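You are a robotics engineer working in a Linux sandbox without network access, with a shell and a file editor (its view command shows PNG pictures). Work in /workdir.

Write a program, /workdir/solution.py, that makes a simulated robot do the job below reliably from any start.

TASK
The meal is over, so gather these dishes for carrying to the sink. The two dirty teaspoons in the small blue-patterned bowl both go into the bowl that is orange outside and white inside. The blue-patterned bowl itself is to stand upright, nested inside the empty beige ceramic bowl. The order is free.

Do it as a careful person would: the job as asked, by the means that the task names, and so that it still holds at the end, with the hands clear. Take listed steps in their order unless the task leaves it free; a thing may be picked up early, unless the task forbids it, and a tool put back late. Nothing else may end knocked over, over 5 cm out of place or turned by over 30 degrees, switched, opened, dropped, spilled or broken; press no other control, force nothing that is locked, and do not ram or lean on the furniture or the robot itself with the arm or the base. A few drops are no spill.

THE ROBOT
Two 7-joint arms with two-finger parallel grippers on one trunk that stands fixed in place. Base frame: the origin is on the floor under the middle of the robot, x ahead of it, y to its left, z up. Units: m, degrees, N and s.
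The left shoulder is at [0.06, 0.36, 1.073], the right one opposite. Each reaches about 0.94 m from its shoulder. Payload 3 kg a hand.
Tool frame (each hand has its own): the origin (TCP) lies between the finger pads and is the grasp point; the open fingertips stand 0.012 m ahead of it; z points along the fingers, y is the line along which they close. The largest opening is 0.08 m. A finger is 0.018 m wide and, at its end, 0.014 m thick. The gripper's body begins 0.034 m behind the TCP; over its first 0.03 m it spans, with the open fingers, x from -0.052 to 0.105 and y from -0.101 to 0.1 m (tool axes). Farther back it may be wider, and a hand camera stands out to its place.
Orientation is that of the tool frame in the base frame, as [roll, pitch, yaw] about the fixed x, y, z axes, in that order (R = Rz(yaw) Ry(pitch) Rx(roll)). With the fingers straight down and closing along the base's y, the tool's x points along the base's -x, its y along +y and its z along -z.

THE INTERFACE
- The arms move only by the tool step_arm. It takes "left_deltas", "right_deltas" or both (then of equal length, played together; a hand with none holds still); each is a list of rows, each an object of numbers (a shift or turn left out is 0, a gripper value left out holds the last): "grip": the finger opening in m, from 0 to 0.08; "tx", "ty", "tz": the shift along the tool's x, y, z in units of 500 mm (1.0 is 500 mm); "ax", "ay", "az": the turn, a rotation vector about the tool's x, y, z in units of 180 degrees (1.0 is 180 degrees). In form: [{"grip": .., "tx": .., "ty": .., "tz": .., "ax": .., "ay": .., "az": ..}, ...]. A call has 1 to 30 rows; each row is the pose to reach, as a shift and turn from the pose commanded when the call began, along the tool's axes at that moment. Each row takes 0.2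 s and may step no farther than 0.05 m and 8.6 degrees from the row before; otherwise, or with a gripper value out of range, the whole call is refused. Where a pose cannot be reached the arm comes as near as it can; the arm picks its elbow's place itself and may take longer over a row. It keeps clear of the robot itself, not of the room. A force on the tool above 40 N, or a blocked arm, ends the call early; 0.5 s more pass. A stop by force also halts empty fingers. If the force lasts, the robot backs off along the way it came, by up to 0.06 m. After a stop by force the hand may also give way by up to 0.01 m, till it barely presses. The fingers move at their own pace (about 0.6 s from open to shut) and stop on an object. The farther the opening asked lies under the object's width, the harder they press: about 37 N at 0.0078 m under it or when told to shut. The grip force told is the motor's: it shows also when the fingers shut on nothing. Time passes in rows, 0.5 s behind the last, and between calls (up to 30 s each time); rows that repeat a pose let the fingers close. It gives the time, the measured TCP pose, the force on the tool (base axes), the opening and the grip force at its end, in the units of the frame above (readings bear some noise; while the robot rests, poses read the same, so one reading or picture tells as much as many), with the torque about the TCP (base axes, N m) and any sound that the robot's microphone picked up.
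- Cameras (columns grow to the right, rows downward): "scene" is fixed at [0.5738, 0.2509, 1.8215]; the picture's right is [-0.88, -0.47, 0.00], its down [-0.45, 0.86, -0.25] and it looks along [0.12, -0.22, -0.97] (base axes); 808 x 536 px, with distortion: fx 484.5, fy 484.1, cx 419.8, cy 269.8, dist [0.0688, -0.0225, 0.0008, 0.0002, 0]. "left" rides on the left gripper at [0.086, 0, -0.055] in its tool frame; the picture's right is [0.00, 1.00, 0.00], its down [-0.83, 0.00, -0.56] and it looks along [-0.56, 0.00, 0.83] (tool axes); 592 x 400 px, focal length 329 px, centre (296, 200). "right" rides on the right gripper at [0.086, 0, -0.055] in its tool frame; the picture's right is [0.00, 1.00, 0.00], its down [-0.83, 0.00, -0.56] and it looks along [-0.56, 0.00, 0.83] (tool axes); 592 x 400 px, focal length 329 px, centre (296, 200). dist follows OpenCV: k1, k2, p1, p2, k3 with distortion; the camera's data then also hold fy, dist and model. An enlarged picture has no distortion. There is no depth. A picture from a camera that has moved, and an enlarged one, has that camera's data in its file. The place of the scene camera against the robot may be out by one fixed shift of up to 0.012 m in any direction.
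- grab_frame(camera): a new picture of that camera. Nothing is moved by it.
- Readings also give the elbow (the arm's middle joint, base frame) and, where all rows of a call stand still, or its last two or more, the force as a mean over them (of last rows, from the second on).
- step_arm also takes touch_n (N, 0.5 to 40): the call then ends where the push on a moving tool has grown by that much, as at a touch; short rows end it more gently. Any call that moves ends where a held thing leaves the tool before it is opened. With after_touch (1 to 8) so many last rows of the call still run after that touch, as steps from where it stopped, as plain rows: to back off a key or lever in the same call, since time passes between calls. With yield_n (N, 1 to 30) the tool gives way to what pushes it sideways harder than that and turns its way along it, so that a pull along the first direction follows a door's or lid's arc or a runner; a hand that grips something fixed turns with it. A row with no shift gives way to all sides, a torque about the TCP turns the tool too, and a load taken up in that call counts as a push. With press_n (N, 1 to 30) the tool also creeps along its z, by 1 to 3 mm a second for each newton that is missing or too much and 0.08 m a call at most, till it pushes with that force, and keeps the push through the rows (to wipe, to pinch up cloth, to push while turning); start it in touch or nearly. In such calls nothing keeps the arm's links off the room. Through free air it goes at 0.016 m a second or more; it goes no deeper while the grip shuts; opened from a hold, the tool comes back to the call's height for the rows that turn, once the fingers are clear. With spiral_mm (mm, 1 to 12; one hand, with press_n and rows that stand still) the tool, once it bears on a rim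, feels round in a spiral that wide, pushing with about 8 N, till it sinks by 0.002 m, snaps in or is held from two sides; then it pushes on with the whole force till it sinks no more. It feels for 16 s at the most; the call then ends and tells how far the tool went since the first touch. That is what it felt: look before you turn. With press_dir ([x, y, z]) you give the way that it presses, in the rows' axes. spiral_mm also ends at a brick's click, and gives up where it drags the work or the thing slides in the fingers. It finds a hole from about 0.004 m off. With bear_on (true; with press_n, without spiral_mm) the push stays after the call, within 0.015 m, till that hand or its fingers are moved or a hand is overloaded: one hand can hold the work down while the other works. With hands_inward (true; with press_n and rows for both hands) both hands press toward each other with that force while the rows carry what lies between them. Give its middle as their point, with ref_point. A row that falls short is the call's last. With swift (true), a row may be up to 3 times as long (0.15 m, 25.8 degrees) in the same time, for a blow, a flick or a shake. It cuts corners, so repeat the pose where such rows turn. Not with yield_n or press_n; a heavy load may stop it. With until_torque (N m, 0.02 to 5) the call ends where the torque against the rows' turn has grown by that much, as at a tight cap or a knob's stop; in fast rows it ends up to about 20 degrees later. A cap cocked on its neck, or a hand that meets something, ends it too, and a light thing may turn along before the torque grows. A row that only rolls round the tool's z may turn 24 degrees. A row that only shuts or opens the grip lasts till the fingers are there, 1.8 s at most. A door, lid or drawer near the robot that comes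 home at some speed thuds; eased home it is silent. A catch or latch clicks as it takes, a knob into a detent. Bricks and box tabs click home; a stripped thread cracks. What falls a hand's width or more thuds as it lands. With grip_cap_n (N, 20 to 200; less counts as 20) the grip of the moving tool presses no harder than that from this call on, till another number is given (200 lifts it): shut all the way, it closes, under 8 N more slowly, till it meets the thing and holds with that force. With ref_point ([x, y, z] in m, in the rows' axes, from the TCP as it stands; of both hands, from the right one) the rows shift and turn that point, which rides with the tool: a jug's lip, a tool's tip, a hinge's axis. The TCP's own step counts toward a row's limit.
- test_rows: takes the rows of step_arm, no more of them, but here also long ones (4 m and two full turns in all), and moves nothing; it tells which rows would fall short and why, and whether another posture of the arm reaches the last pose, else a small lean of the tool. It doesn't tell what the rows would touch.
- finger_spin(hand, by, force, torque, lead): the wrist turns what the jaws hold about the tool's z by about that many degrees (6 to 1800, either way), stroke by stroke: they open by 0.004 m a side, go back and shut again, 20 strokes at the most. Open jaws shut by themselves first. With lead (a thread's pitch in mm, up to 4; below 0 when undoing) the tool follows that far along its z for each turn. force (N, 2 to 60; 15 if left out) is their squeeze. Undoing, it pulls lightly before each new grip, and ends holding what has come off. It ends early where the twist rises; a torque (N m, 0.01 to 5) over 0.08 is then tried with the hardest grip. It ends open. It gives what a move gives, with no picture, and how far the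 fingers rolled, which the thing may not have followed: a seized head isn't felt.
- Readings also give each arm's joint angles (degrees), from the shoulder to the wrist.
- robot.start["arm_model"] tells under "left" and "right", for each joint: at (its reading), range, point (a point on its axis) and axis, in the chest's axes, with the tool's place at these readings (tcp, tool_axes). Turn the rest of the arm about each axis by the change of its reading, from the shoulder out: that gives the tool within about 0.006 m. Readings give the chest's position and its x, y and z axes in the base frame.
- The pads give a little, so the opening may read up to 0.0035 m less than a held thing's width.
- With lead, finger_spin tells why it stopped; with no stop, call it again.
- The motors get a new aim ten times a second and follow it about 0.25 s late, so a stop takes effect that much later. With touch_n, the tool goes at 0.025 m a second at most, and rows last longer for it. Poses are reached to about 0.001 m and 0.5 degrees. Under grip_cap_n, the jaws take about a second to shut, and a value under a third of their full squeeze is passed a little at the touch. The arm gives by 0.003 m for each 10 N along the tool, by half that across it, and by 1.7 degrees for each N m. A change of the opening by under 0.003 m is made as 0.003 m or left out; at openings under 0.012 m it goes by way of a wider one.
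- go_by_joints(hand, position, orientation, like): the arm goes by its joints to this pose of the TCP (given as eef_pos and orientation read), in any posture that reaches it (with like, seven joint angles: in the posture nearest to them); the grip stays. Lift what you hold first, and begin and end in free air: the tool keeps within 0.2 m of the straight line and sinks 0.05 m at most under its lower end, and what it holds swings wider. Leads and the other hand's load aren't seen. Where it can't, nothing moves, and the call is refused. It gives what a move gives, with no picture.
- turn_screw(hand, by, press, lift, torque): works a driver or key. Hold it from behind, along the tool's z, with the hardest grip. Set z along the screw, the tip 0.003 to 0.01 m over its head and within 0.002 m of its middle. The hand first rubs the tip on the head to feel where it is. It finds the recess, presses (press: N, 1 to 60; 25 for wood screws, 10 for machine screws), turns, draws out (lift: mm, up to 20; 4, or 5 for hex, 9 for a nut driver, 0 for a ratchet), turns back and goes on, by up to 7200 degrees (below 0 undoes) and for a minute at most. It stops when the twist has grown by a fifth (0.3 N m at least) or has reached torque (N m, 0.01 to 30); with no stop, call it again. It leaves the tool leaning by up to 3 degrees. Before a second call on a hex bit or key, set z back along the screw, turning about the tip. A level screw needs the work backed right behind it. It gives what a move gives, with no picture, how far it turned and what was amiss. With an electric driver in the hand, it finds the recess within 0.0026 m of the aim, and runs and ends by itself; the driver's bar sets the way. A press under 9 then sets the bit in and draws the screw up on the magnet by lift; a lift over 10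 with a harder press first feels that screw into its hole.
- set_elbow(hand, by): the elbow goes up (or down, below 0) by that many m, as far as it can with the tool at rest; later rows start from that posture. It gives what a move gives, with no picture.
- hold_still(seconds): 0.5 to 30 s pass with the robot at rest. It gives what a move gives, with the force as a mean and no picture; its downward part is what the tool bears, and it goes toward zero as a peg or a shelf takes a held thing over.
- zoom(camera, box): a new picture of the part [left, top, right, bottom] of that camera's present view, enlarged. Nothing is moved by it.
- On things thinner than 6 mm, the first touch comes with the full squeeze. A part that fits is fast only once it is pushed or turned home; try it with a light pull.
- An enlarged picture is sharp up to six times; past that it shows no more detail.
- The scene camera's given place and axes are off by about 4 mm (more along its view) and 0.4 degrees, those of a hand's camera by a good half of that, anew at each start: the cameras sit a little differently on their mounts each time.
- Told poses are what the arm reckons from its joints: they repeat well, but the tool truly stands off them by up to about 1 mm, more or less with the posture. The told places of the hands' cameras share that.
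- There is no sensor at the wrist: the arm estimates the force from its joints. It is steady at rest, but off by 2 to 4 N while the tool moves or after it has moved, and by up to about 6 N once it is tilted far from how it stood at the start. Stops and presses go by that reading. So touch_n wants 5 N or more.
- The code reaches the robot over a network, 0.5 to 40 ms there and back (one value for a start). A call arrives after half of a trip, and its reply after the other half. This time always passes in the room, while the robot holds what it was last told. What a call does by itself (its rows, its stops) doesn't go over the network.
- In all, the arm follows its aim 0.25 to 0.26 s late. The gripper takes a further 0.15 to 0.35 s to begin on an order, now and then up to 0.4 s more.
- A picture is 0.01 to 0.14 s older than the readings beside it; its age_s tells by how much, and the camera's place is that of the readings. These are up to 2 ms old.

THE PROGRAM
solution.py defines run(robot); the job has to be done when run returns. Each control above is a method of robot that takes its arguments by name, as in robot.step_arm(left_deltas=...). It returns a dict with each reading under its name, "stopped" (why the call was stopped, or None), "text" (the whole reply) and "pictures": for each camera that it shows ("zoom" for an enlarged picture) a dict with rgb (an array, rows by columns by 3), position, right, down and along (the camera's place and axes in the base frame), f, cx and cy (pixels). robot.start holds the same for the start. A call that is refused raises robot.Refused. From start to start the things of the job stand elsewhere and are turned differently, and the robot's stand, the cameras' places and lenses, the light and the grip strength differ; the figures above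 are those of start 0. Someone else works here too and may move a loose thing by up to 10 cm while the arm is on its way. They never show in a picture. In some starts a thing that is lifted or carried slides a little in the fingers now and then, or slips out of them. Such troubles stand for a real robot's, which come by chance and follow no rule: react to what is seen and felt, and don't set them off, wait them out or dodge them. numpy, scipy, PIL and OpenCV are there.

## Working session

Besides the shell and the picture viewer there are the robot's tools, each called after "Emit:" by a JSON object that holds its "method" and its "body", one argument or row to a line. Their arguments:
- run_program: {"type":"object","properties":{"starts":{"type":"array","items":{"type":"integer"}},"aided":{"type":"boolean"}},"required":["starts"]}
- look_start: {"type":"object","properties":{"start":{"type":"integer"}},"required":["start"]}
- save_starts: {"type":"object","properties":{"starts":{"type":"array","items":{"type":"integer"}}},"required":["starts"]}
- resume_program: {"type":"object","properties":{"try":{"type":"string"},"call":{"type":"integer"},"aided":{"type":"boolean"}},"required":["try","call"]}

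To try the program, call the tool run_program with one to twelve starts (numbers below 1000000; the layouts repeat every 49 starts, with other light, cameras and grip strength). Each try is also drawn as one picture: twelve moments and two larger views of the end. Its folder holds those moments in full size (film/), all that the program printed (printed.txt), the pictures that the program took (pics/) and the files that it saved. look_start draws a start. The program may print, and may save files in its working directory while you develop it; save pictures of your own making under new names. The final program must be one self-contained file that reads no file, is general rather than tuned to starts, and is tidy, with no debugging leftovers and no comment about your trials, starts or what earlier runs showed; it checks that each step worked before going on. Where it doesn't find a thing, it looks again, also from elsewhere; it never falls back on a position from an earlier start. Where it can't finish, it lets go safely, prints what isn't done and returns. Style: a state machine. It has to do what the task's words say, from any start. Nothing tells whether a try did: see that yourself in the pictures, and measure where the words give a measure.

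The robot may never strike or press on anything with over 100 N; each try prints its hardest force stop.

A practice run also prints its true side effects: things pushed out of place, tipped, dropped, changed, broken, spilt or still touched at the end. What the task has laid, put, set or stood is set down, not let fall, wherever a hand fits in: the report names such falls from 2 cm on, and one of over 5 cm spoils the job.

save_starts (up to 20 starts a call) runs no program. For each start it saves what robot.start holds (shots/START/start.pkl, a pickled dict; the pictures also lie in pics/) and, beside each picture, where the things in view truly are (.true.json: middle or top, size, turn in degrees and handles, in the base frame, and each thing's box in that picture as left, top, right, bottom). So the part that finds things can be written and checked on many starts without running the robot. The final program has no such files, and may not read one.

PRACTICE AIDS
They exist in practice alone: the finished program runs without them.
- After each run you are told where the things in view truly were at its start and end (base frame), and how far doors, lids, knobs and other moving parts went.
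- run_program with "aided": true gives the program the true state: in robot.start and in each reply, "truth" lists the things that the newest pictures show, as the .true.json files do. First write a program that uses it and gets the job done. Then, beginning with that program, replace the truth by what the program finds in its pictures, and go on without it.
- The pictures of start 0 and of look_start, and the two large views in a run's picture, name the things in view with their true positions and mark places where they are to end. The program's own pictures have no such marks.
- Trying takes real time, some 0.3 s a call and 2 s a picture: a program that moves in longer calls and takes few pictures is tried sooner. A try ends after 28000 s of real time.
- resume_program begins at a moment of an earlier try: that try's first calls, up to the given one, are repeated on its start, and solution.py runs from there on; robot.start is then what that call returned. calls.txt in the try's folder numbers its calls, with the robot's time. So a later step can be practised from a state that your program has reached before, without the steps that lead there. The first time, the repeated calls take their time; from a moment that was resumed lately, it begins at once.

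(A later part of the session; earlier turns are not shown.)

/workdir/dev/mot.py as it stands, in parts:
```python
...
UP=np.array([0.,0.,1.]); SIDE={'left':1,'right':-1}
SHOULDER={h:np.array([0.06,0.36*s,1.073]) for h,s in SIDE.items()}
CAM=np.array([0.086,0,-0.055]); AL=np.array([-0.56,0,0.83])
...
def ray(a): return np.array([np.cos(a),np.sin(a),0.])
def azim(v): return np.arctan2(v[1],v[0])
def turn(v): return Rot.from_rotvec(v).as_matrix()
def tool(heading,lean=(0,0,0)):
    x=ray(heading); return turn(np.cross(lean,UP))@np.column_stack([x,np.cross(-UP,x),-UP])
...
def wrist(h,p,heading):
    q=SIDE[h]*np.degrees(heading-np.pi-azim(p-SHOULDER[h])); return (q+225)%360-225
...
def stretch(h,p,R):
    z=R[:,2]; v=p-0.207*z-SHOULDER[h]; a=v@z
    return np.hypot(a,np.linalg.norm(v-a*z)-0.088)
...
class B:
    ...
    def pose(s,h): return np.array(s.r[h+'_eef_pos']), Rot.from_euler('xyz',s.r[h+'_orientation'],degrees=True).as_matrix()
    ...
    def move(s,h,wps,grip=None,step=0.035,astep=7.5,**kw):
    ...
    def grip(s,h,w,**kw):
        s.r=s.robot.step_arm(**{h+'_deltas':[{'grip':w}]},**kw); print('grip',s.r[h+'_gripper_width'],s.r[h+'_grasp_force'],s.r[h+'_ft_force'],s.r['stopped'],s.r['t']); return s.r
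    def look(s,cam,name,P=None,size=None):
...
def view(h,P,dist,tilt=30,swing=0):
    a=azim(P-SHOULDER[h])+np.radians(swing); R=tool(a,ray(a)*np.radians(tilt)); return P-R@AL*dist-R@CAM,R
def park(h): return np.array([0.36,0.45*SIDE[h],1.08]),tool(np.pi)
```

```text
truly, at the start (base frame, m): dirty teaspoon middle [0.766, -0.092, 0.79], turned -64.0 degrees; orange bowl middle [0.637, -0.419, 0.788], turned -9.0 degrees; dirty teaspoon middle [0.735, -0.091, 0.79], turned -104.0 degrees; blue pattern bowl middle [0.75, -0.06, 0.776], turned -90.0 degrees; cream bowl middle [0.695, 0.295, 0.776], turned 26.0 degrees; rice crumb middle [0.8, -0.248, 0.753], turned 50.0 degrees; rice crumb middle [0.812, -0.226, 0.753], turned -90.0 degrees; rice crumb middle [0.807, -0.182, 0.753], turned 120.0 degrees; rice crumb middle [0.84, -0.202, 0.753], turned -20.0 degrees; rice crumb middle [0.872, -0.214, 0.753], turned -170.0 degrees
truly, at the end (base frame, m): dirty teaspoon middle [0.622, -0.443, 0.793], turned -93.0 degrees; orange bowl middle [0.636, -0.422, 0.788], turned -10.0 degrees; dirty teaspoon middle [0.654, -0.444, 0.793], turned -90.0 degrees; blue pattern bowl middle [0.692, 0.297, 0.783], turned -94.0 degrees; cream bowl middle [0.69, 0.299, 0.776], turned 28.0 degrees
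.293, 0.844] 4 t 87.8
   look 31 left over [([0.622, -0.443, 0.793], -93.0, 33), ([0.654, -0.444, 0.793], -90.0, 33)]
   look 32 scene over [([0.622, -0.443, 0.793], -93.0, 33), ([0.654, -0.444, 0.793], -90.0, 33)]
left [0.648  0.3235 0.8245] err 0.0005 0.3 [32.6, 31.1, -26.9, 122.9, 49.2, 23.9, -155.4] F [0.7, -0.5, -1.3] w 0.0033 t 89.4 []
   STOP stopped in row 6 (left hand): the force on the tool changed by as much as was asked; the commanded pose now lies on the row's line, as far along as the tool got | t: 91.4 ; left_eef_pos: [0.6485, 0.3238, 0.8092] ; left_orientation: [166.5, -0.3, 58.8] ; left_ft_force: [0.0, -1.7, -0.7] ; left_moment: [0.37, -0.04, 0.2] ; left_gripper_width: 0.0033 ; left_grasp_force: 29.5 ; left_joint angles: [30.4, 32.8, -24.3, 122.2, 51.7, 22.1, -157.7] ; left_elbow: [0.279, 0.271, 1.298] ; 
left [0.6485 0.3238 0.8092] err 0.0052 0.6 [30.4, 32.8, -24.3, 122.2, 51.7, 22.1, -157.7] F [0.0, -1.7, -0.7] w 0.0033 t 91.4 ["stopped in row 6 (left hand): the force on the tool changed by as much as was asked; the commanded pose now lies on the row's line, as far along as the tool got"]
   MOVED blue [0.694, 0.294, 0.785] 3 t 91.4
   look 33 left down [([0.622, -0.443, 0.793], -93.0, 33), ([0.654, -0.444, 0.793], -90.0, 33)]
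grip 0.0141 0.0 [1.3, -2.0, 1.9] None 92.3
   look 34 left open [([0.622, -0.443, 0.793], -93.0, 33), ([0.654, -0.444, 0.793], -90.0, 33)]
left [0.635  0.3323 0.877 ] err 0.0013 0.1 [35.3, 22.1, -31.5, 127.7, 40.4, 26.5, -149.7] F [0.3, -2.2, -1.8] w 0.0144 t 94.1 []
   look 35 left up [([0.622, -0.443, 0.793], -93.0, 33), ([0.654, -0.444, 0.793], -90.0, 33)]
left [0.7092 0.2976 0.9561] err 0.0005 0.4 [33.9, 22.1, -29.3, 114.7, 18.7, 32.1, -192.8] F [1.0, -0.5, -0.8] w 0.0144 t 96.7 []
   look 36 left cream [([0.622, -0.443, 0.793], -93.0, 33), ([0.654, -0.444, 0.793], -90.0, 33)]
left [0.6644 0.2979 0.9626] err 0.0020 0.4 [32.6, 12.5, -23.6, 133.1, 25.8, 6.1, -199.7] F [1.5, -0.4, -0.5] w 0.0144 t 97.8 []
   look 37 left blue [([0.622, -0.443, 0.793], -93.0, 33), ([0.654, -0.444, 0.793], -90.0, 33)]
left [0.3598 0.45   1.0802] err 0.0003 0.6 [-3.9, -45.3, -11.3, 156.6, -9.0, 68.2, -8.2] F [1.5, -0.8, -0.9] w 0.0795 t 104.3 []
   look 38 scene all [([0.622, -0.443, 0.793], -93.0, 33), ([0.654, -0.444, 0.793], -90.0, 33)]
   look 39 scene cream [([0.622, -0.443, 0.793], -93.0, 33), ([0.654, -0.444, 0.793], -90.0, 33)]
   look 40 scene orange [([0.622, -0.443, 0.793], -93.0, 33), ([0.654, -0.444, 0.793], -90.0, 33)]

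start 10: the program ran to its end; ended at 102 s after 85 calls; force stops 0; side effects: none; picture: runs/006_start10/film.png
truly, at the start (base frame, m): dirty teaspoon middle [0.766, -0.092, 0.79], turned -64.0 degrees; orange bowl middle [0.667, -0.303, 0.788], turned -37.0 degrees; dirty teaspoon middle [0.735, -0.091, 0.79], turned -104.0 degrees; blue pattern bowl middle [0.75, -0.06, 0.776], turned -90.0 degrees; cream bowl middle [0.584, 0.227, 0.776], turned 165.0 degrees
truly, at the end (base frame, m): dirty teaspoon middle [0.652, -0.327, 0.793], turned -90.0 degrees; orange bowl middle [0.667, -0.305, 0.788], turned -37.0 degrees; dirty teaspoon middle [0.684, -0.327, 0.793], turned -87.0 degrees; blue pattern bowl middle [0.579, 0.226, 0.783], turned -94.0 degrees; cream bowl middle [0.578, 0.23, 0.776], turned 165.0 degrees
er [([0.652, -0.327, 0.793], -90.0, 33), ([0.684, -0.327, 0.793], -87.0, 33)]
   look 32 scene over [([0.652, -0.327, 0.793], -90.0, 33), ([0.684, -0.327, 0.793], -87.0, 33)]
left [0.5368 0.2553 0.8236] err 0.0005 0.2 [52.0, 21.4, -32.4, 141.1, 61.2, 15.2, -157.3] F [0.7, 0.0, -2.6] w 0.0032 t 86.9 []
   STOP stopped in row 5 (left hand): the force on the tool changed by as much as was asked; the commanded pose now lies on the row's line, as far along as the tool got | t: 88.7 ; left_eef_pos: [0.5378, 0.2558, 0.8089] ; left_orientation: [166.5, 0.1, 58.8] ; left_ft_force: [1.5, 0.1, -1.6] ; left_moment: [0.08, 0.26, -0.15] ; left_gripper_width: 0.0032 ; left_grasp_force: 31.8 ; left_joint angles: [48.7, 23.7, -28.5, 139.6, 66.9, 14.0, -162.3] ; left_elbow: [0.217, 0.241, 1.333] ; r
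left [0.5378 0.2558 0.8089] err 0.0050 0.5 [48.7, 23.7, -28.5, 139.6, 66.9, 14.0, -162.3] F [1.5, 0.1, -1.6] w 0.0032 t 88.7 ["stopped in row 5 (left hand): the force on the tool changed by as much as was asked; the commanded pose now lies on the row's line, as far along as the tool got"]
   MOVED blue [0.583, 0.225, 0.785] 3 t 88.7
   look 33 left down [([0.652, -0.327, 0.793], -90.0, 33), ([0.684, -0.327, 0.793], -87.0, 33)]
grip 0.014 0.0 [2.6, -1.8, 0.1] None 89.8
   MOVED cream [0.58, 0.229, 0.776] 1 t 89.8
   look 34 left open [([0.652, -0.327, 0.793], -90.0, 33), ([0.684, -0.327, 0.793], -87.0, 33)]
left [0.5232 0.2641 0.8775] err 0.0009 0.1 [61.0, 8.8, -44.9, 148.4, 37.9, 15.6, -140.2] F [1.8, 0.5, -2.0] w 0.0144 t 91.6 []
   look 35 left up [([0.652, -0.327, 0.793], -90.0, 33), ([0.684, -0.327, 0.793], -87.0, 33)]
left [0.5971 0.2255 0.9559] err 0.0006 0.3 [58.9, 7.2, -44.1, 135.9, 11.6, 24.3, -188.6] F [1.3, -0.3, -1.5] w 0.0144 t 94.3 []
   look 36 left cream [([0.652, -0.327, 0.793], -90.0, 33), ([0.684, -0.327, 0.793], -87.0, 33)]
left [0.5524 0.2321 0.962 ] err 0.0011 0.4 [54.7, -2.8, -44.4, 152.2, -22.5, -0.2, -161.9] F [0.8, 0.2, -0.8] w 0.0144 t 95.5 []
   look 37 left blue [([0.652, -0.327, 0.793], -90.0, 33), ([0.684, -0.327, 0.793], -87.0, 33)]
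left [0.3604 0.4493 1.0809] err 0.0012 0.3 [-6.8, -44.6, -8.7, 156.3, -6.7, 68.3, -10.7] F [1.3, -0.4, -2.1] w 0.0796 t 102.2 []
   look 38 scene all [([0.652, -0.327, 0.793], -90.0, 33), ([0.684, -0.327, 0.793], -87.0, 33)]
   look 39 scene cream [([0.652, -0.327, 0.793], -90.0, 33), ([0.684, -0.327, 0.793], -87.0, 33)]
   look 40 scene orange [([0.652, -0.327, 0.793], -90.0, 33), ([0.684, -0.327, 0.793], -87.0, 33)]

start 11: the program ran to its end; ended at 114 s after 93 calls; force stops 0; side effects: none; picture: runs/006_start11/film.png
truly, at the start (base frame, m): dirty teaspoon middle [0.866, -0.142, 0.79], turned -64.0 degrees; orange bowl middle [0.711, -0.415, 0.788], turned 84.0 degrees; dirty teaspoon middle [0.835, -0.141, 0.79], turned -104.0 degrees; blue pattern bowl middle [0.85, -0.11, 0.776], turned -90.0 degrees; cream bowl middle [0.718, 0.06, 0.776], turned 87.0 degrees
truly, at the end (base frame, m): dirty teaspoon middle [0.694, -0.437, 0.793], turned -86.0 degrees; orange bowl middle [0.713, -0.417, 0.788], turned 87.0 degrees; dirty teaspoon middle [0.729, -0.441, 0.794], turned -89.0 degrees; blue pattern bowl middle [0.715, 0.062, 0.783], turned -97.0 degrees; cream bowl middle [0.712, 0.059, 0.776], turned 86.0 degrees
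65] err 0.0019 0.9 [54.3, 67.6, -36.6, 53.5, 32.0, 56.8, -70.3] F [-0.2, -0.2, -3.8] w 0.0029 t 101.5 []
   MOVED blue [0.792, -0.109, 0.84] 4 t 101.5
   look 36 left lift [([0.694, -0.437, 0.793], -86.0, 33), ([0.729, -0.441, 0.794], -89.0, 33)]
left [0.6633 0.0651 0.8675] err 0.0006 0.1 [64.7, 40.7, -40.1, 107.4, 36.4, 32.3, -91.1] F [0.3, -1.2, -3.0] w 0.0029 t 104.0 []
   MOVED blue [0.719, 0.063, 0.842] 3 t 104.0
   look 37 left over [([0.694, -0.437, 0.793], -86.0, 33), ([0.729, -0.441, 0.794], -89.0, 33)]
   look 38 scene over [([0.694, -0.437, 0.793], -86.0, 33), ([0.729, -0.441, 0.794], -89.0, 33)]
left [0.6639 0.0658 0.8238] err 0.0007 0.2 [61.1, 44.8, -35.5, 106.1, 38.9, 28.5, -92.5] F [-1.8, -0.7, -2.3] w 0.0029 t 105.7 []
   STOP stopped in row 5 (left hand): the force on the tool changed by as much as was asked; the commanded pose now lies on the row's line, as far along as the tool got | t: 107.5 ; left_eef_pos: [0.6637, 0.0655, 0.8087] ; left_orientation: [166.5, 0.2, 84.3] ; left_ft_force: [-1.3, -0.2, -0.4] ; left_moment: [0.15, -0.31, -0.09] ; left_gripper_width: 0.0029 ; left_grasp_force: 25.6 ; left_joint angles: [60.7, 46.6, -34.6, 105.7, 41.2, 26.9, -93.9] ; left_elbow: [0.236, 0.1422, 1.24
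left [0.6637 0.0655 0.8087] err 0.0047 0.5 [60.7, 46.6, -34.6, 105.7, 41.2, 26.9, -93.9] F [-1.3, -0.2, -0.4] w 0.0029 t 107.5 ["stopped in row 5 (left hand): the force on the tool changed by as much as was asked; the commanded pose now lies on the row's line, as far along as the tool got"]
   MOVED blue [0.719, 0.063, 0.785] 2 t 107.5
   look 39 left down [([0.694, -0.437, 0.793], -86.0, 33), ([0.729, -0.441, 0.794], -89.0, 33)]
grip 0.0134 0.0 [1.0, -0.5, 1.0] None 108.7
   MOVED cream [0.714, 0.06, 0.777] 2 t 108.7
   look 40 left open [([0.694, -0.437, 0.793], -86.0, 33), ([0.729, -0.441, 0.794], -89.0, 33)]
left [0.6474 0.0674 0.8759] err 0.0010 0.4 [66.3, 37.3, -40.5, 111.2, 34.4, 31.2, -89.7] F [-0.3, -0.2, -3.0] w 0.0138 t 110.5 []
   look 41 left up [([0.694, -0.437, 0.793], -86.0, 33), ([0.729, -0.441, 0.794], -89.0, 33)]
left [0.3603 0.4495 1.08  ] err 0.0006 0.4 [123.9, 53.1, -146.3, 155.0, 27.6, 75.0, -42.2] F [-0.3, -1.4, -1.9] w 0.08 t 114.1 []
   look 42 scene all [([0.694, -0.437, 0.793], -86.0, 33), ([0.729, -0.441, 0.794], -89.0, 33)]
   look 43 scene cream [([0.694, -0.437, 0.793], -86.0, 33), ([0.729, -0.441, 0.794], -89.0, 33)]
   look 44 scene orange [([0.694, -0.437, 0.793], -86.0, 33), ([0.729, -0.441, 0.794], -89.0, 33)]

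start 12: the program ran to its end; ended at 109 s after 85 calls; force stops 0; side effects: none; picture: runs/006_start12/film.png
truly, at the start (base frame, m): dirty teaspoon middle [0.816, -0.092, 0.79], turned -64.0 degrees; orange bowl middle [0.751, -0.386, 0.788], turned 71.0 degrees; dirty teaspoon middle [0.785, -0.091, 0.79], turned -104.0 degrees; blue pattern bowl middle [0.8, -0.06, 0.776], turned -90.0 degrees; cream bowl middle [0.672, 0.134, 0.776], turned 98.0 degrees
truly, at the end (base frame, m): dirty teaspoon middle [0.729, -0.409, 0.788], turned -92.0 degrees; orange bowl middle [0.746, -0.398, 0.788], turned 74.0 degrees; dirty teaspoon middle [0.763, -0.424, 0.794], turned -89.0 degrees; blue pattern bowl middle [0.668, 0.132, 0.783], turned -94.0 degrees; cream bowl middle [0.666, 0.135, 0.776], turned 98.0 degrees
[0.729, -0.409, 0.788], -92.0, 28), ([0.763, -0.424, 0.794], -89.0, 34)]
   look 32 scene over [([0.729, -0.409, 0.788], -92.0, 28), ([0.763, -0.424, 0.794], -89.0, 34)]
left [0.6173 0.1401 0.8239] err 0.0006 0.0 [59.3, 35.0, -34.0, 122.4, 40.9, 19.9, -101.0] F [-1.5, -0.2, 0.3] w 0.0035 t 92.9 []
   STOP stopped in row 5 (left hand): the force on the tool changed by as much as was asked; the commanded pose now lies on the row's line, as far along as the tool got | t: 94.7 ; left_eef_pos: [0.6176, 0.1395, 0.8096] ; left_orientation: [166.5, 0.2, 84.5] ; left_ft_force: [-1.4, -0.6, 1.7] ; left_moment: [0.31, -0.42, 0.22] ; left_gripper_width: 0.0035 ; left_grasp_force: 21.0 ; left_joint angles: [57.2, 36.4, -31.2, 121.9, 42.5, 17.8, -102.2] ; left_elbow: [0.2282, 0.1776, 1.285
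left [0.6176 0.1395 0.8096] err 0.0056 0.6 [57.2, 36.4, -31.2, 121.9, 42.5, 17.8, -102.2] F [-1.4, -0.6, 1.7] w 0.0035 t 94.7 ["stopped in row 5 (left hand): the force on the tool changed by as much as was asked; the commanded pose now lies on the row's line, as far along as the tool got"]
   MOVED blue [0.672, 0.132, 0.785] 3 t 94.7
   look 33 left down [([0.729, -0.409, 0.788], -92.0, 28), ([0.763, -0.424, 0.794], -89.0, 34)]
grip 0.0129 0.1 [-0.1, -2.5, 3.2] None 95.6
   MOVED cream [0.668, 0.134, 0.777] 2 t 95.6
   look 34 left open [([0.729, -0.409, 0.788], -92.0, 28), ([0.763, -0.424, 0.794], -89.0, 34)]
left [0.6013 0.141  0.8763] err 0.0017 0.0 [66.3, 26.6, -41.4, 127.5, 31.8, 23.0, -94.7] F [-0.3, 0.0, -0.5] w 0.0136 t 97.4 []
   look 35 left up [([0.729, -0.409, 0.788], -92.0, 28), ([0.763, -0.424, 0.794], -89.0, 34)]
left [0.6842 0.1279 0.9567] err 0.0007 0.1 [42.0, 23.0, -22.6, 111.7, 15.0, 32.7, -189.9] F [-3.1, 0.7, -1.8] w 0.0136 t 101.0 []
   look 36 left cream [([0.729, -0.409, 0.788], -92.0, 28), ([0.763, -0.424, 0.794], -89.0, 34)]
left [0.6416 0.1425 0.9631] err 0.0012 0.4 [40.3, 13.7, -17.4, 130.8, 21.4, 6.4, -196.5] F [-1.5, -1.1, 0.5] w 0.0136 t 102.2 []
   look 37 left blue [([0.729, -0.409, 0.788], -92.0, 28), ([0.763, -0.424, 0.794], -89.0, 34)]
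left [0.3603 0.4505 1.0805] err 0.0008 0.4 [-5.9, -44.7, -9.6, 156.4, -7.6, 68.1, -9.6] F [-1.3, -2.0, 1.3] w 0.0798 t 109.1 []
   look 38 scene all [([0.729, -0.409, 0.788], -92.0, 28), ([0.763, -0.424, 0.794], -89.0, 34)]
   look 39 scene cream [([0.729, -0.409, 0.788], -92.0, 28), ([0.763, -0.424, 0.794], -89.0, 34)]
   look 40 scene orange [([0.729, -0.409, 0.788], -92.0, 28), ([0.763, -0.424, 0.794], -89.0, 34)]

start 13: the program ran to its end; ended at 105 s after 85 calls; force stops 0; side effects: none; picture: runs/006_start13/film.png
truly, at the start (base frame, m): dirty teaspoon middle [0.816, -0.142, 0.79], turned -64.0 degrees; orange bowl middle [0.642, -0.446, 0.788], turned 169.0 degrees; dirty teaspoon middle [0.785, -0.141, 0.79], turned -104.0 degrees; blue pattern bowl middle [0.8, -0.11, 0.776], turned -90.0 degrees; cream bowl middle [0.695, 0.192, 0.776], turned 136.0 degrees
truly, at the end (base frame, m): dirty teaspoon middle [0.624, -0.469, 0.793], turned -88.0 degrees; orange bowl middle [0.643, -0.448, 0.788], turned 169.0 degrees; dirty teaspoon middle [0.659, -0.468, 0.793], turned -91.0 degrees; blue pattern bowl middle [0.691, 0.192, 0.783], turned -93.0 degrees; cream bowl middle [0.689, 0.195, 0.776], turned 136.0 degrees
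 over [([0.624, -0.469, 0.793], -88.0, 33), ([0.659, -0.468, 0.793], -91.0, 33)]
   look 32 scene over [([0.624, -0.469, 0.793], -88.0, 33), ([0.659, -0.468, 0.793], -91.0, 33)]
left [0.6486 0.222  0.8237] err 0.0006 0.3 [31.8, 30.5, -16.5, 121.7, 36.7, 19.5, -137.7] F [0.1, -0.7, -1.0] w 0.004 t 89.4 []
   STOP stopped in row 5 (left hand): the force on the tool changed by as much as was asked; the commanded pose now lies on the row's line, as far along as the tool got | t: 91.2 ; left_eef_pos: [0.6492, 0.2215, 0.8088] ; left_orientation: [166.3, -0.4, 57.6] ; left_ft_force: [0.1, -0.2, 0.2] ; left_moment: [0.02, -0.23, -0.1] ; left_gripper_width: 0.004 ; left_grasp_force: 29.4 ; left_joint angles: [31.6, 32.7, -15.8, 121.0, 39.8, 17.6, -140.3] ; left_elbow: [0.274, 0.255, 1.2961] ; 
left [0.6492 0.2215 0.8088] err 0.0048 0.8 [31.6, 32.7, -15.8, 121.0, 39.8, 17.6, -140.3] F [0.1, -0.2, 0.2] w 0.004 t 91.2 ["stopped in row 5 (left hand): the force on the tool changed by as much as was asked; the commanded pose now lies on the row's line, as far along as the tool got"]
   MOVED blue [0.695, 0.191, 0.785] 3 t 91.2
   look 33 left down [([0.624, -0.469, 0.793], -88.0, 33), ([0.659, -0.468, 0.793], -91.0, 33)]
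grip 0.0137 0.1 [0.9, 0.5, 2.7] None 92.4
   MOVED cream [0.691, 0.194, 0.776] 0 t 92.4
   look 34 left open [([0.624, -0.469, 0.793], -88.0, 33), ([0.659, -0.468, 0.793], -91.0, 33)]
left [0.6353 0.2294 0.8763] err 0.0017 0.0 [37.0, 22.2, -22.9, 126.3, 30.2, 23.4, -132.7] F [0.5, -1.3, 1.5] w 0.014 t 94.2 []
   look 35 left up [([0.624, -0.469, 0.793], -88.0, 33), ([0.659, -0.468, 0.793], -91.0, 33)]
left [0.7075 0.1908 0.9571] err 0.0011 0.5 [28.7, 22.5, -14.8, 111.1, 10.6, 32.6, -187.4] F [-0.4, -1.1, 0.6] w 0.014 t 97.0 []
   look 36 left cream [([0.624, -0.469, 0.793], -88.0, 33), ([0.659, -0.468, 0.793], -91.0, 33)]
left [0.6635 0.1995 0.9627] err 0.0008 0.5 [28.2, 13.8, -11.7, 130.7, 13.5, 5.5, -190.1] F [-0.4, -1.4, 1.2] w 0.014 t 98.2 []
   look 37 left blue [([0.624, -0.469, 0.793], -88.0, 33), ([0.659, -0.468, 0.793], -91.0, 33)]
left [0.3614 0.4497 1.0805] err 0.0015 0.2 [-8.4, -44.4, -7.3, 156.4, -5.7, 67.8, -11.4] F [0.0, -0.4, 0.4] w 0.0799 t 105.0 []
   look 38 scene all [([0.624, -0.469, 0.793], -88.0, 33), ([0.659, -0.468, 0.793], -91.0, 33)]
   look 39 scene cream [([0.624, -0.469, 0.793], -88.0, 33), ([0.659, -0.468, 0.793], -91.0, 33)]
   look 40 scene orange [([0.624, -0.469, 0.793], -88.0, 33), ([0.659, -0.468, 0.793], -91.0, 33)]
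```

```bash
cd /workdir; f(){ sed -E 's/\[[-0-9., ]{30,}\] F/F/; s/\| t:.*//' $1 | cut -c1-170; }; echo 5; f runs/006_start5/printed.txt | sed -n 9,30p; echo 8;  f runs/006_start8/printed.txt | sed -n 9,42p; echo 11; f runs/006_start11/printed.txt | grep -B2 -A1 MOVED | head -12;  echo 12; f runs/006_start12/printed.txt | sed -n 15,24p
```

```text
5
tilt 0 0.6652861257357747
right [ 0.7753 -0.1303  0.8933] err 0.0011 0.1 F [0.6, 0.4, 0.7] w 0.04 t 17.5 []
   look 5 right pre [([0.816, -0.092, 0.79], -64.0, 29), ([0.785, -0.091, 0.79], -104.0, 24)]
right [ 0.7757 -0.1294  0.8121] err 0.0009 0.1 F [0.6, -0.7, -0.7] w 0.04 t 19.3 []
   look 6 right at [([0.816, -0.092, 0.79], -64.0, 29), ([0.785, -0.091, 0.79], -104.0, 24)]
grip 0.0112 30.7 [0.6, -0.6, -0.5] None 20.5
right [ 0.7748 -0.1302  0.8865] err 0.0009 0.1 F [1.0, 1.0, -0.9] w 0.0112 t 22.2 []
   look 7 right lift [([0.816, -0.092, 0.789], -64.0, 27), ([0.783, -0.098, 0.85], -104.0, 38)]
right [ 0.6782 -0.4742  0.9049] err 0.0005 0.3 F [1.5, 1.1, -1.5] w 0.011 t 25.8 []
   MOVED orange [0.632, -0.484, 0.788] 0 t 25.8
   look 8 right over [([0.816, -0.092, 0.789], -64.0, 27), ([0.679, -0.446, 0.865], -91.0, 46)]
   look 9 scene over [([0.816, -0.092, 0.789], -64.0, 27), ([0.679, -0.446, 0.865], -91.0, 46)]
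right [ 0.6474 -0.539   0.8308] err 0.0007 0.2 F [0.8, -0.1, -0.8] w 0.011 t 29.0 []
   MOVED orange [0.598, -0.541, 0.788] 0 t 29.0
   look 10 right down [([0.816, -0.092, 0.789], -64.0, 27), ([0.649, -0.494, 0.826], -91.0, 3)]
grip 0.022 0.1 [0.8, -0.1, -0.8] None 30.2
   MOVED orange [0.599, -0.547, 0.787] 9 t 30.2
   look 11 right open [([0.816, -0.092, 0.789], -64.0, 27), ([0.673, -0.481, 0.8], -101.0, 53)]
right [ 0.6469 -0.5388  0.9108] err 0.0005 0.0 F [1.3, 0.8, 0.1] w 0.022 t 31.6 ['heard: thud']
right [ 0.6184 -0.5533  0.967 ] err 0.0013 0.1 F [1.3, 0.0, -2.1] w 0.0796 t 34.3 ['heard: thud']
   MOVED orange [0.564, -0.834, 0.038] 180 t 34.3
   look 12 right orange [([0.816, -0.092, 0.789], -64.0, 27), ([0.679, -0.495, 0.753], -97.0, 4)]
8
tilt 8 0.6900259170050056
right [ 0.8142 -0.1283  0.8906] err 0.0014 0.4 F [-0.5, 1.8, -2.9] w 0.04 t 16.6 []
   look 5 right pre [([0.866, -0.092, 0.79], -64.0, 29), ([0.835, -0.091, 0.79], -104.0, 24)]
right [ 0.8245 -0.1297  0.8124] err 0.0006 0.6 F [-1.3, 1.0, -1.0] w 0.04 t 18.3 []
   look 6 right at [([0.866, -0.092, 0.79], -64.0, 29), ([0.835, -0.091, 0.79], -104.0, 24)]
grip 0.0111 32.7 [-1.4, 1.4, -1.6] None 19.4
right [ 0.8248 -0.1303  0.8869] err 0.0006 0.2 F [0.1, 1.9, -2.3] w 0.0111 t 21.1 []
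   look 7 right lift [([0.866, -0.092, 0.789], -64.0, 27), ([0.835, -0.105, 0.844], -108.0, 48)]
right [ 0.7829 -0.4122  0.9048] err 0.0012 0.4 F [1.5, 1.9, 0.3] w 0.011 t 24.0 []
   MOVED orange [0.739, -0.436, 0.788] 0 t 24.0
   look 8 right over [([0.866, -0.092, 0.789], -64.0, 27), ([0.782, -0.388, 0.862], -88.0, 52)]
   look 9 scene over [([0.866, -0.092, 0.789], -64.0, 27), ([0.782, -0.388, 0.862], -88.0, 52)]
right [ 0.7572 -0.4901  0.8362] err 0.0059 0.5 F [3.2, 2.4, 9.5] w 0.011 t 27.4 []
   MOVED orange [0.697, -0.516, 0.791] 4 t 27.4
   look 10 right down [([0.866, -0.092, 0.789], -64.0, 27), ([0.758, -0.449, 0.817], -91.0, 20)]
grip 0.0219 0.1 [0.0, 0.7, 0.8] None 29.3
   look 11 right open [([0.866, -0.092, 0.789], -64.0, 27), ([0.767, -0.446, 0.8], -99.0, 55)]
right [ 0.7554 -0.4901  0.9112] err 0.0067 0.4 F [0.4, 2.0, -1.4] w 0.022 t 30.6 []
right [ 0.7181 -0.5194  0.9701] err 0.0012 0.4 F [0.0, 1.5, -1.0] w 0.08 t 33.3 []
   look 12 right orange [([0.866, -0.092, 0.789], -64.0, 27), ([0.805, -0.458, 0.755], -64.0, 7)]
right [ 0.8476 -0.0624  0.9826] err 0.0020 0.2 F [-1.5, -0.3, -0.5] w 0.08 t 36.7 []
   look 13 right topA [([0.866, -0.092, 0.789], -64.0, 27), ([0.805, -0.458, 0.755], -64.0, 7)]
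right [ 0.88   -0.1448  0.9828] err 0.0020 0.1 F [-0.8, 0.6, -1.0] w 0.08 t 38.5 []
   look 14 right topB [([0.866, -0.092, 0.789], -64.0, 27), ([0.805, -0.458, 0.755], -64.0, 7)]
tilt 0 0.6990725774294274
right [ 0.8266 -0.5008  0.8433] err 0.0008 0.3 F [0.4, 2.3, 0.4] w 0.04 t 41.9 []
   look 15 right pre [([0.866, -0.092, 0.789], -64.0, 27), ([0.805, -0.458, 0.755], -64.0, 7)]
right [ 0.8273 -0.5001  0.7637] err 0.0005 0.3 F [0.6, 0.7, 0.7] w 0.04 t 44.4 []
   MOVED orange [0.692, -0.513, 0.811] 36 t 44.4
   look 16 right at [([0.866, -0.092, 0.789], -64.0, 27), ([0.805, -0.458, 0.755], -64.0, 7)]
grip 0.0111 33.4 [0.0, 1.0, 0.0] None 45.5
right [ 0.8276 -0.5003  0.8384] err 0.0008 0.3 F [-1.7, 2.2, -1.3] w 0.0111 t 47.0 []
   MOVED orange [0.682, -0.518, 0.788] 0 t 47.0
   look 17 right lift [([0.866, -0.092, 0.789], -64.0, 27), ([0.806, -0.458, 0.829], -64.0, 5)]
11
left [ 0.7927 -0.1033  0.7983] err 0.0010 0.5 F [-1.9, -1.0, -1.3] w 0.0349 t 82.3 []
grip 0.0035 24.9 [-0.7, -0.2, -1.0] None 83.5
   MOVED blue [0.852, -0.114, 0.786] 10 t 83.5
   look 29 left at [([0.694, -0.437, 0.793], -86.0, 33), ([0.729, -0.441, 0.794], -89.0, 33)]
   STOP stopped in row 6 (left hand): the held thing left the tool; the commanded pose is now the measured one 
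left [ 0.792  -0.104   0.8686] err 0.0010 0.4 F [-0.6, -0.4, -1.6] w 0.0 t 85.5 ['stopped in row 6 (left hand): the held thing left the tool; the commanded pose is now th
   MOVED blue [0.794, -0.113, 0.778] 0 t 85.5
   look 30 left lift [([0.694, -0.437, 0.793], -86.0, 33), ([0.729, -0.441, 0.794], -89.0, 33)]
--
   look 35 left at [([0.694, -0.437, 0.793], -86.0, 33), ([0.729, -0.441, 0.794], -89.0, 33)]
left [ 0.7371 -0.1061  0.8665] err 0.0019 0.9 F [-0.2, -0.2, -3.8] w 0.0029 t 101.5 []
   MOVED blue [0.792, -0.109, 0.84] 4 t 101.5
12
right [ 0.7742 -0.1303  0.8869] err 0.0010 0.2 F [-0.3, -0.7, -0.9] w 0.0115 t 21.7 []
   look 7 right lift [([0.816, -0.092, 0.789], -64.0, 27), ([0.785, -0.091, 0.865], -105.0, 24)]
right [ 0.7685 -0.4401  0.9054] err 0.0016 0.1 F [0.3, -1.0, -1.5] w 0.0101 t 24.9 []
   look 8 right over [([0.816, -0.092, 0.789], -64.0, 27), ([0.769, -0.416, 0.877], -91.0, 40)]
   look 9 scene over [([0.816, -0.092, 0.789], -64.0, 27), ([0.769, -0.416, 0.877], -91.0, 40)]
right [ 0.7667 -0.441   0.8307] err 0.0005 0.3 F [-1.5, -0.6, 1.8] w 0.0101 t 27.1 []
   look 10 right down [([0.816, -0.092, 0.789], -64.0, 27), ([0.767, -0.416, 0.802], -90.0, 40)]
grip 0.0224 0.0 [-1.2, -0.8, 1.7] None 28.3
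   look 11 right open [([0.816, -0.092, 0.789], -64.0, 27), ([0.767, -0.419, 0.796], -90.0, 36)]
right [ 0.7663 -0.4413  0.9103] err 0.0004 0.0 F [0.5, -0.3, -0.7] w 0.0224 t 29.7 []
```

```bash
cd /workdir; cat > dev/e4.py <<'E'
import sys
def observe(h,target,frm):
    v=target-frm; a=azim(v); down=np.arctan2(np.hypot(*v[:2]),-v[2])
    R=tool(a+np.pi,ray(a)*max(0,down-np.radians(42))); return frm-R@CAM,R
def run(robot):
    sys.stdout=open('log.txt','w',buffering=1)
    b=B(robot)
    for h in SIDE: b.move(h,[park(h)])
    b.look('scene','all'); b.look('scene','blue',b.T['blue'],0.24)
    h='right'; placed=0
    O=b.T['orange']; T=O*[1,1,0]+UP*0.87
    b.move('left',[observe('left',T,T-ray(np.radians(-62))*0.47+UP*0.24)])
    for it in range(4):
        P=b.T['blue']*[1,1,0]+[0,0,0.8]
        O=b.T['orange']
        if placed>=2: break
        b.move(h,[view(h,P,0.26,26)],grip=0.08); b.look(h,'topA',P,0.24)
        p,R=b.pose(h)
        b.move(h,[(p-R[:,0]*0.07+R[:,1]*0.07,R)]); b.look(h,'topB',P,0.24)
        sp=sorted([t for t in b.sp if np.linalg.norm((t['centre']-O)[:2])>0.07],key=lambda t:t['tilt'])
        if not sp: break
        t=sp[0]
        y,e=np.radians(t['yaw']),np.radians(t['tilt'])
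        ax=ray(y)*np.cos(e)+UP*np.sin(e)
        G=np.array(t['handles'][0])+ax*0.017
        if G[2]<0.775:
            G[2]=0.7635; e=0.05; b.look('scene','lost'); Q=np.array(t['centre']); b.look('scene','lost',Q,0.3); b.move(h,[view(h,Q,0.26,20)]); b.look(h,'lost')
        d=ray(azim(G-SHOULDER[h])); n=np.cross(UP,ray(y)); n*=np.sign(n@d)
        hd=y if abs(wrist(h,G,y)+45)<150 else y+np.pi
        for tilt in (0,8,16,22,28,34):
            R=tool(hd,n*np.radians(tilt))
            if stretch(h,G,R)<0.712: break
        print('tilt',tilt,stretch(h,G,R))
        b.move(h,[(G-R[:,2]*0.08,R)],grip=0.04); b.look(h,'pre')
        if not any(np.linalg.norm(np.array(q['centre'])-t['centre'])<0.004 for q in b.sp): print('changed'); continue
        b.move(h,[(G,R)],step=0.015)
        b.grip(h,0.0)
        def hang():
            p,R=b.pose(h); c=min((np.array(q['centre']) for q in b.sp),key=lambda c:np.linalg.norm(c-p)); v=R.T@(c-p)
            print('   HANG',np.round(v,4),'%.1f deg %.4f'%(np.degrees(np.arctan2(v[2],-v[0])),np.hypot(v[0],v[2]))); return v
        b.look(h,'shut'); hang()
        ok=b.move(h,[(G+[0,0,0.11],R)],step=0.015); b.look(h,'lift'); hang()
        el=np.radians(36); off=(0.016,-0.016)[placed%2]
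        a=np.radians(-150)
        R2=tool(a+hd-y)
        def target(O,L=0.117): return O*[1,1,0]+ray(a)*(-0.04+L*np.cos(el))+ray(a+np.pi/2)*off+UP*(0.760+L*np.sin(el))
        D=target(O)
        if ok:
            ok=b.move(h,[(np.r_[G[:2]*0.8+D[:2]*0.2,0.96],R),(np.r_[D[:2],0.96],R2)],step=0.025); b.look(h,'over'); p,_=b.pose(h); b.look('left','held',p-UP*0.05-ray(a)*0.03,0.26); v=hang()
        if ok:
            e1=np.arctan2(v[2],abs(v[0])); L=np.hypot(v[0],v[2])+0.071
            R2=turn(np.cross(ray(a),UP)*(el-e1))@R2
            D=target(b.T['orange'],L); ok=b.move(h,[(np.r_[D[:2],0.96],R2),(D+UP*0.07,R2)],step=0.02); b.look(h,'half'); p,_=b.pose(h); b.look('left','half',p-UP*0.05-ray(a)*0.03,0.26); hang()
        if ok:
            ok=b.move(h,[(D,R2)],step=0.012); b.look('left','down',b.T['orange']+UP*0.03,0.26); hang()
            b.grip(h,0.022); placed+=1
        p,R=b.pose(h)
        b.move(h,[(p+[0,0,0.08],R)],step=0.02)
        O=b.T['orange']
        b.move(h,[view(h,O,0.27,20)],grip=0.08); b.look(h,'orange',O,0.22)
    b.move('left',[park('left')])
    b.move(h,[park(h)])
    b.look('scene','all')
    h='left'
    C=b.T['cream']; T=C*[1,1,0]+UP*0.85
    b.move('right',[observe('right',T,T-ray(np.radians(62))*0.42+UP*0.33)])
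    for it in range(3):
        C=b.T['cream']; P=b.T['blue']
        if np.linalg.norm((P-C)[:2])<0.02: break
        b.move(h,[view(h,P,0.27,25)],grip=0.08); b.look(h,'blue',P,0.2)
        P=b.T['blue']
        a=azim(P-SHOULDER[h])
        if np.linalg.norm((P-C)[:2])<0.27: a=-0.15
        d=ray(a); G=P*[1,1,0]-d*0.056+UP*0.793
        for tilt in (13,16,19,22,25,28):
            R=tool(a+np.pi/2,d*np.radians(tilt))
            if stretch(h,G,R)<0.713: break
        print('tilt',tilt,stretch(h,G,R))
        b.move(h,[(G-R[:,2]*0.07,R)],grip=0.035); b.look(h,'pre')
        if np.linalg.norm(P-b.T['blue'])>0.005: continue
        def hang():
            p,R=b.pose(h); v=R.T@(b.T['blue']-p); print('   BHANG',np.round(v,4)); return b.T['blue']-p
        b.move(h,[(G,R)],step=0.015); b.grip(h,0); b.look(h,'at'); hang()
        R=tool(a+np.pi/2,d*np.radians(16))
        ok=b.move(h,[(G+UP*0.07,R if tilt<=16 else b.pose(h)[1])],step=0.012); b.look(h,'lift'); hang()
        D=b.T['cream']*[1,1,0]-d*0.05+UP*0.808
        if ok: ok=b.move(h,[(np.r_[D[:2],G[2]+0.07],R)],step=0.02); b.look(h,'over'); b.look('right','held',b.T['blue'],0.26); v=hang()
        if ok:
            D=b.T['cream']*[1,1,0]+d*0.006+UP*0.779-v
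            ok=b.move(h,[(np.r_[D[:2],G[2]+0.07],R),(D+UP*0.02,R)],step=0.012); b.look('right','half',b.T['blue'],0.26); hang()
            b.move(h,[(D,R)],step=0.004,touch_n=6); b.look(h,'down')
            p,R=b.pose(h); b.move(h,[(p+d*0.002,R)]*2,grip=0.013); b.look(h,'open')
        p,R=b.pose(h); b.move(h,[(p-R[:,2]*0.07,R)],step=0.012); b.look('right','up',b.T['blue'],0.26)
    C=b.T['cream']; b.move(h,[view(h,C,0.27,15)],grip=0.08); b.look(h,'cream',C,0.22)
    b.move('right',[park('right')]); b.move(h,[park(h)],grip=0.08)
    b.look('scene','all'); b.look('scene','cream',b.T['cream'],0.22); b.look('scene','orange',b.T['orange'],0.22)
E
cat dev/mot.py dev/e4.py > solution.py; df -h . | tail -1; du -sh runs
```

```text
/dev/vda        252G  2.2G   79G   3% /
742M	runs
```

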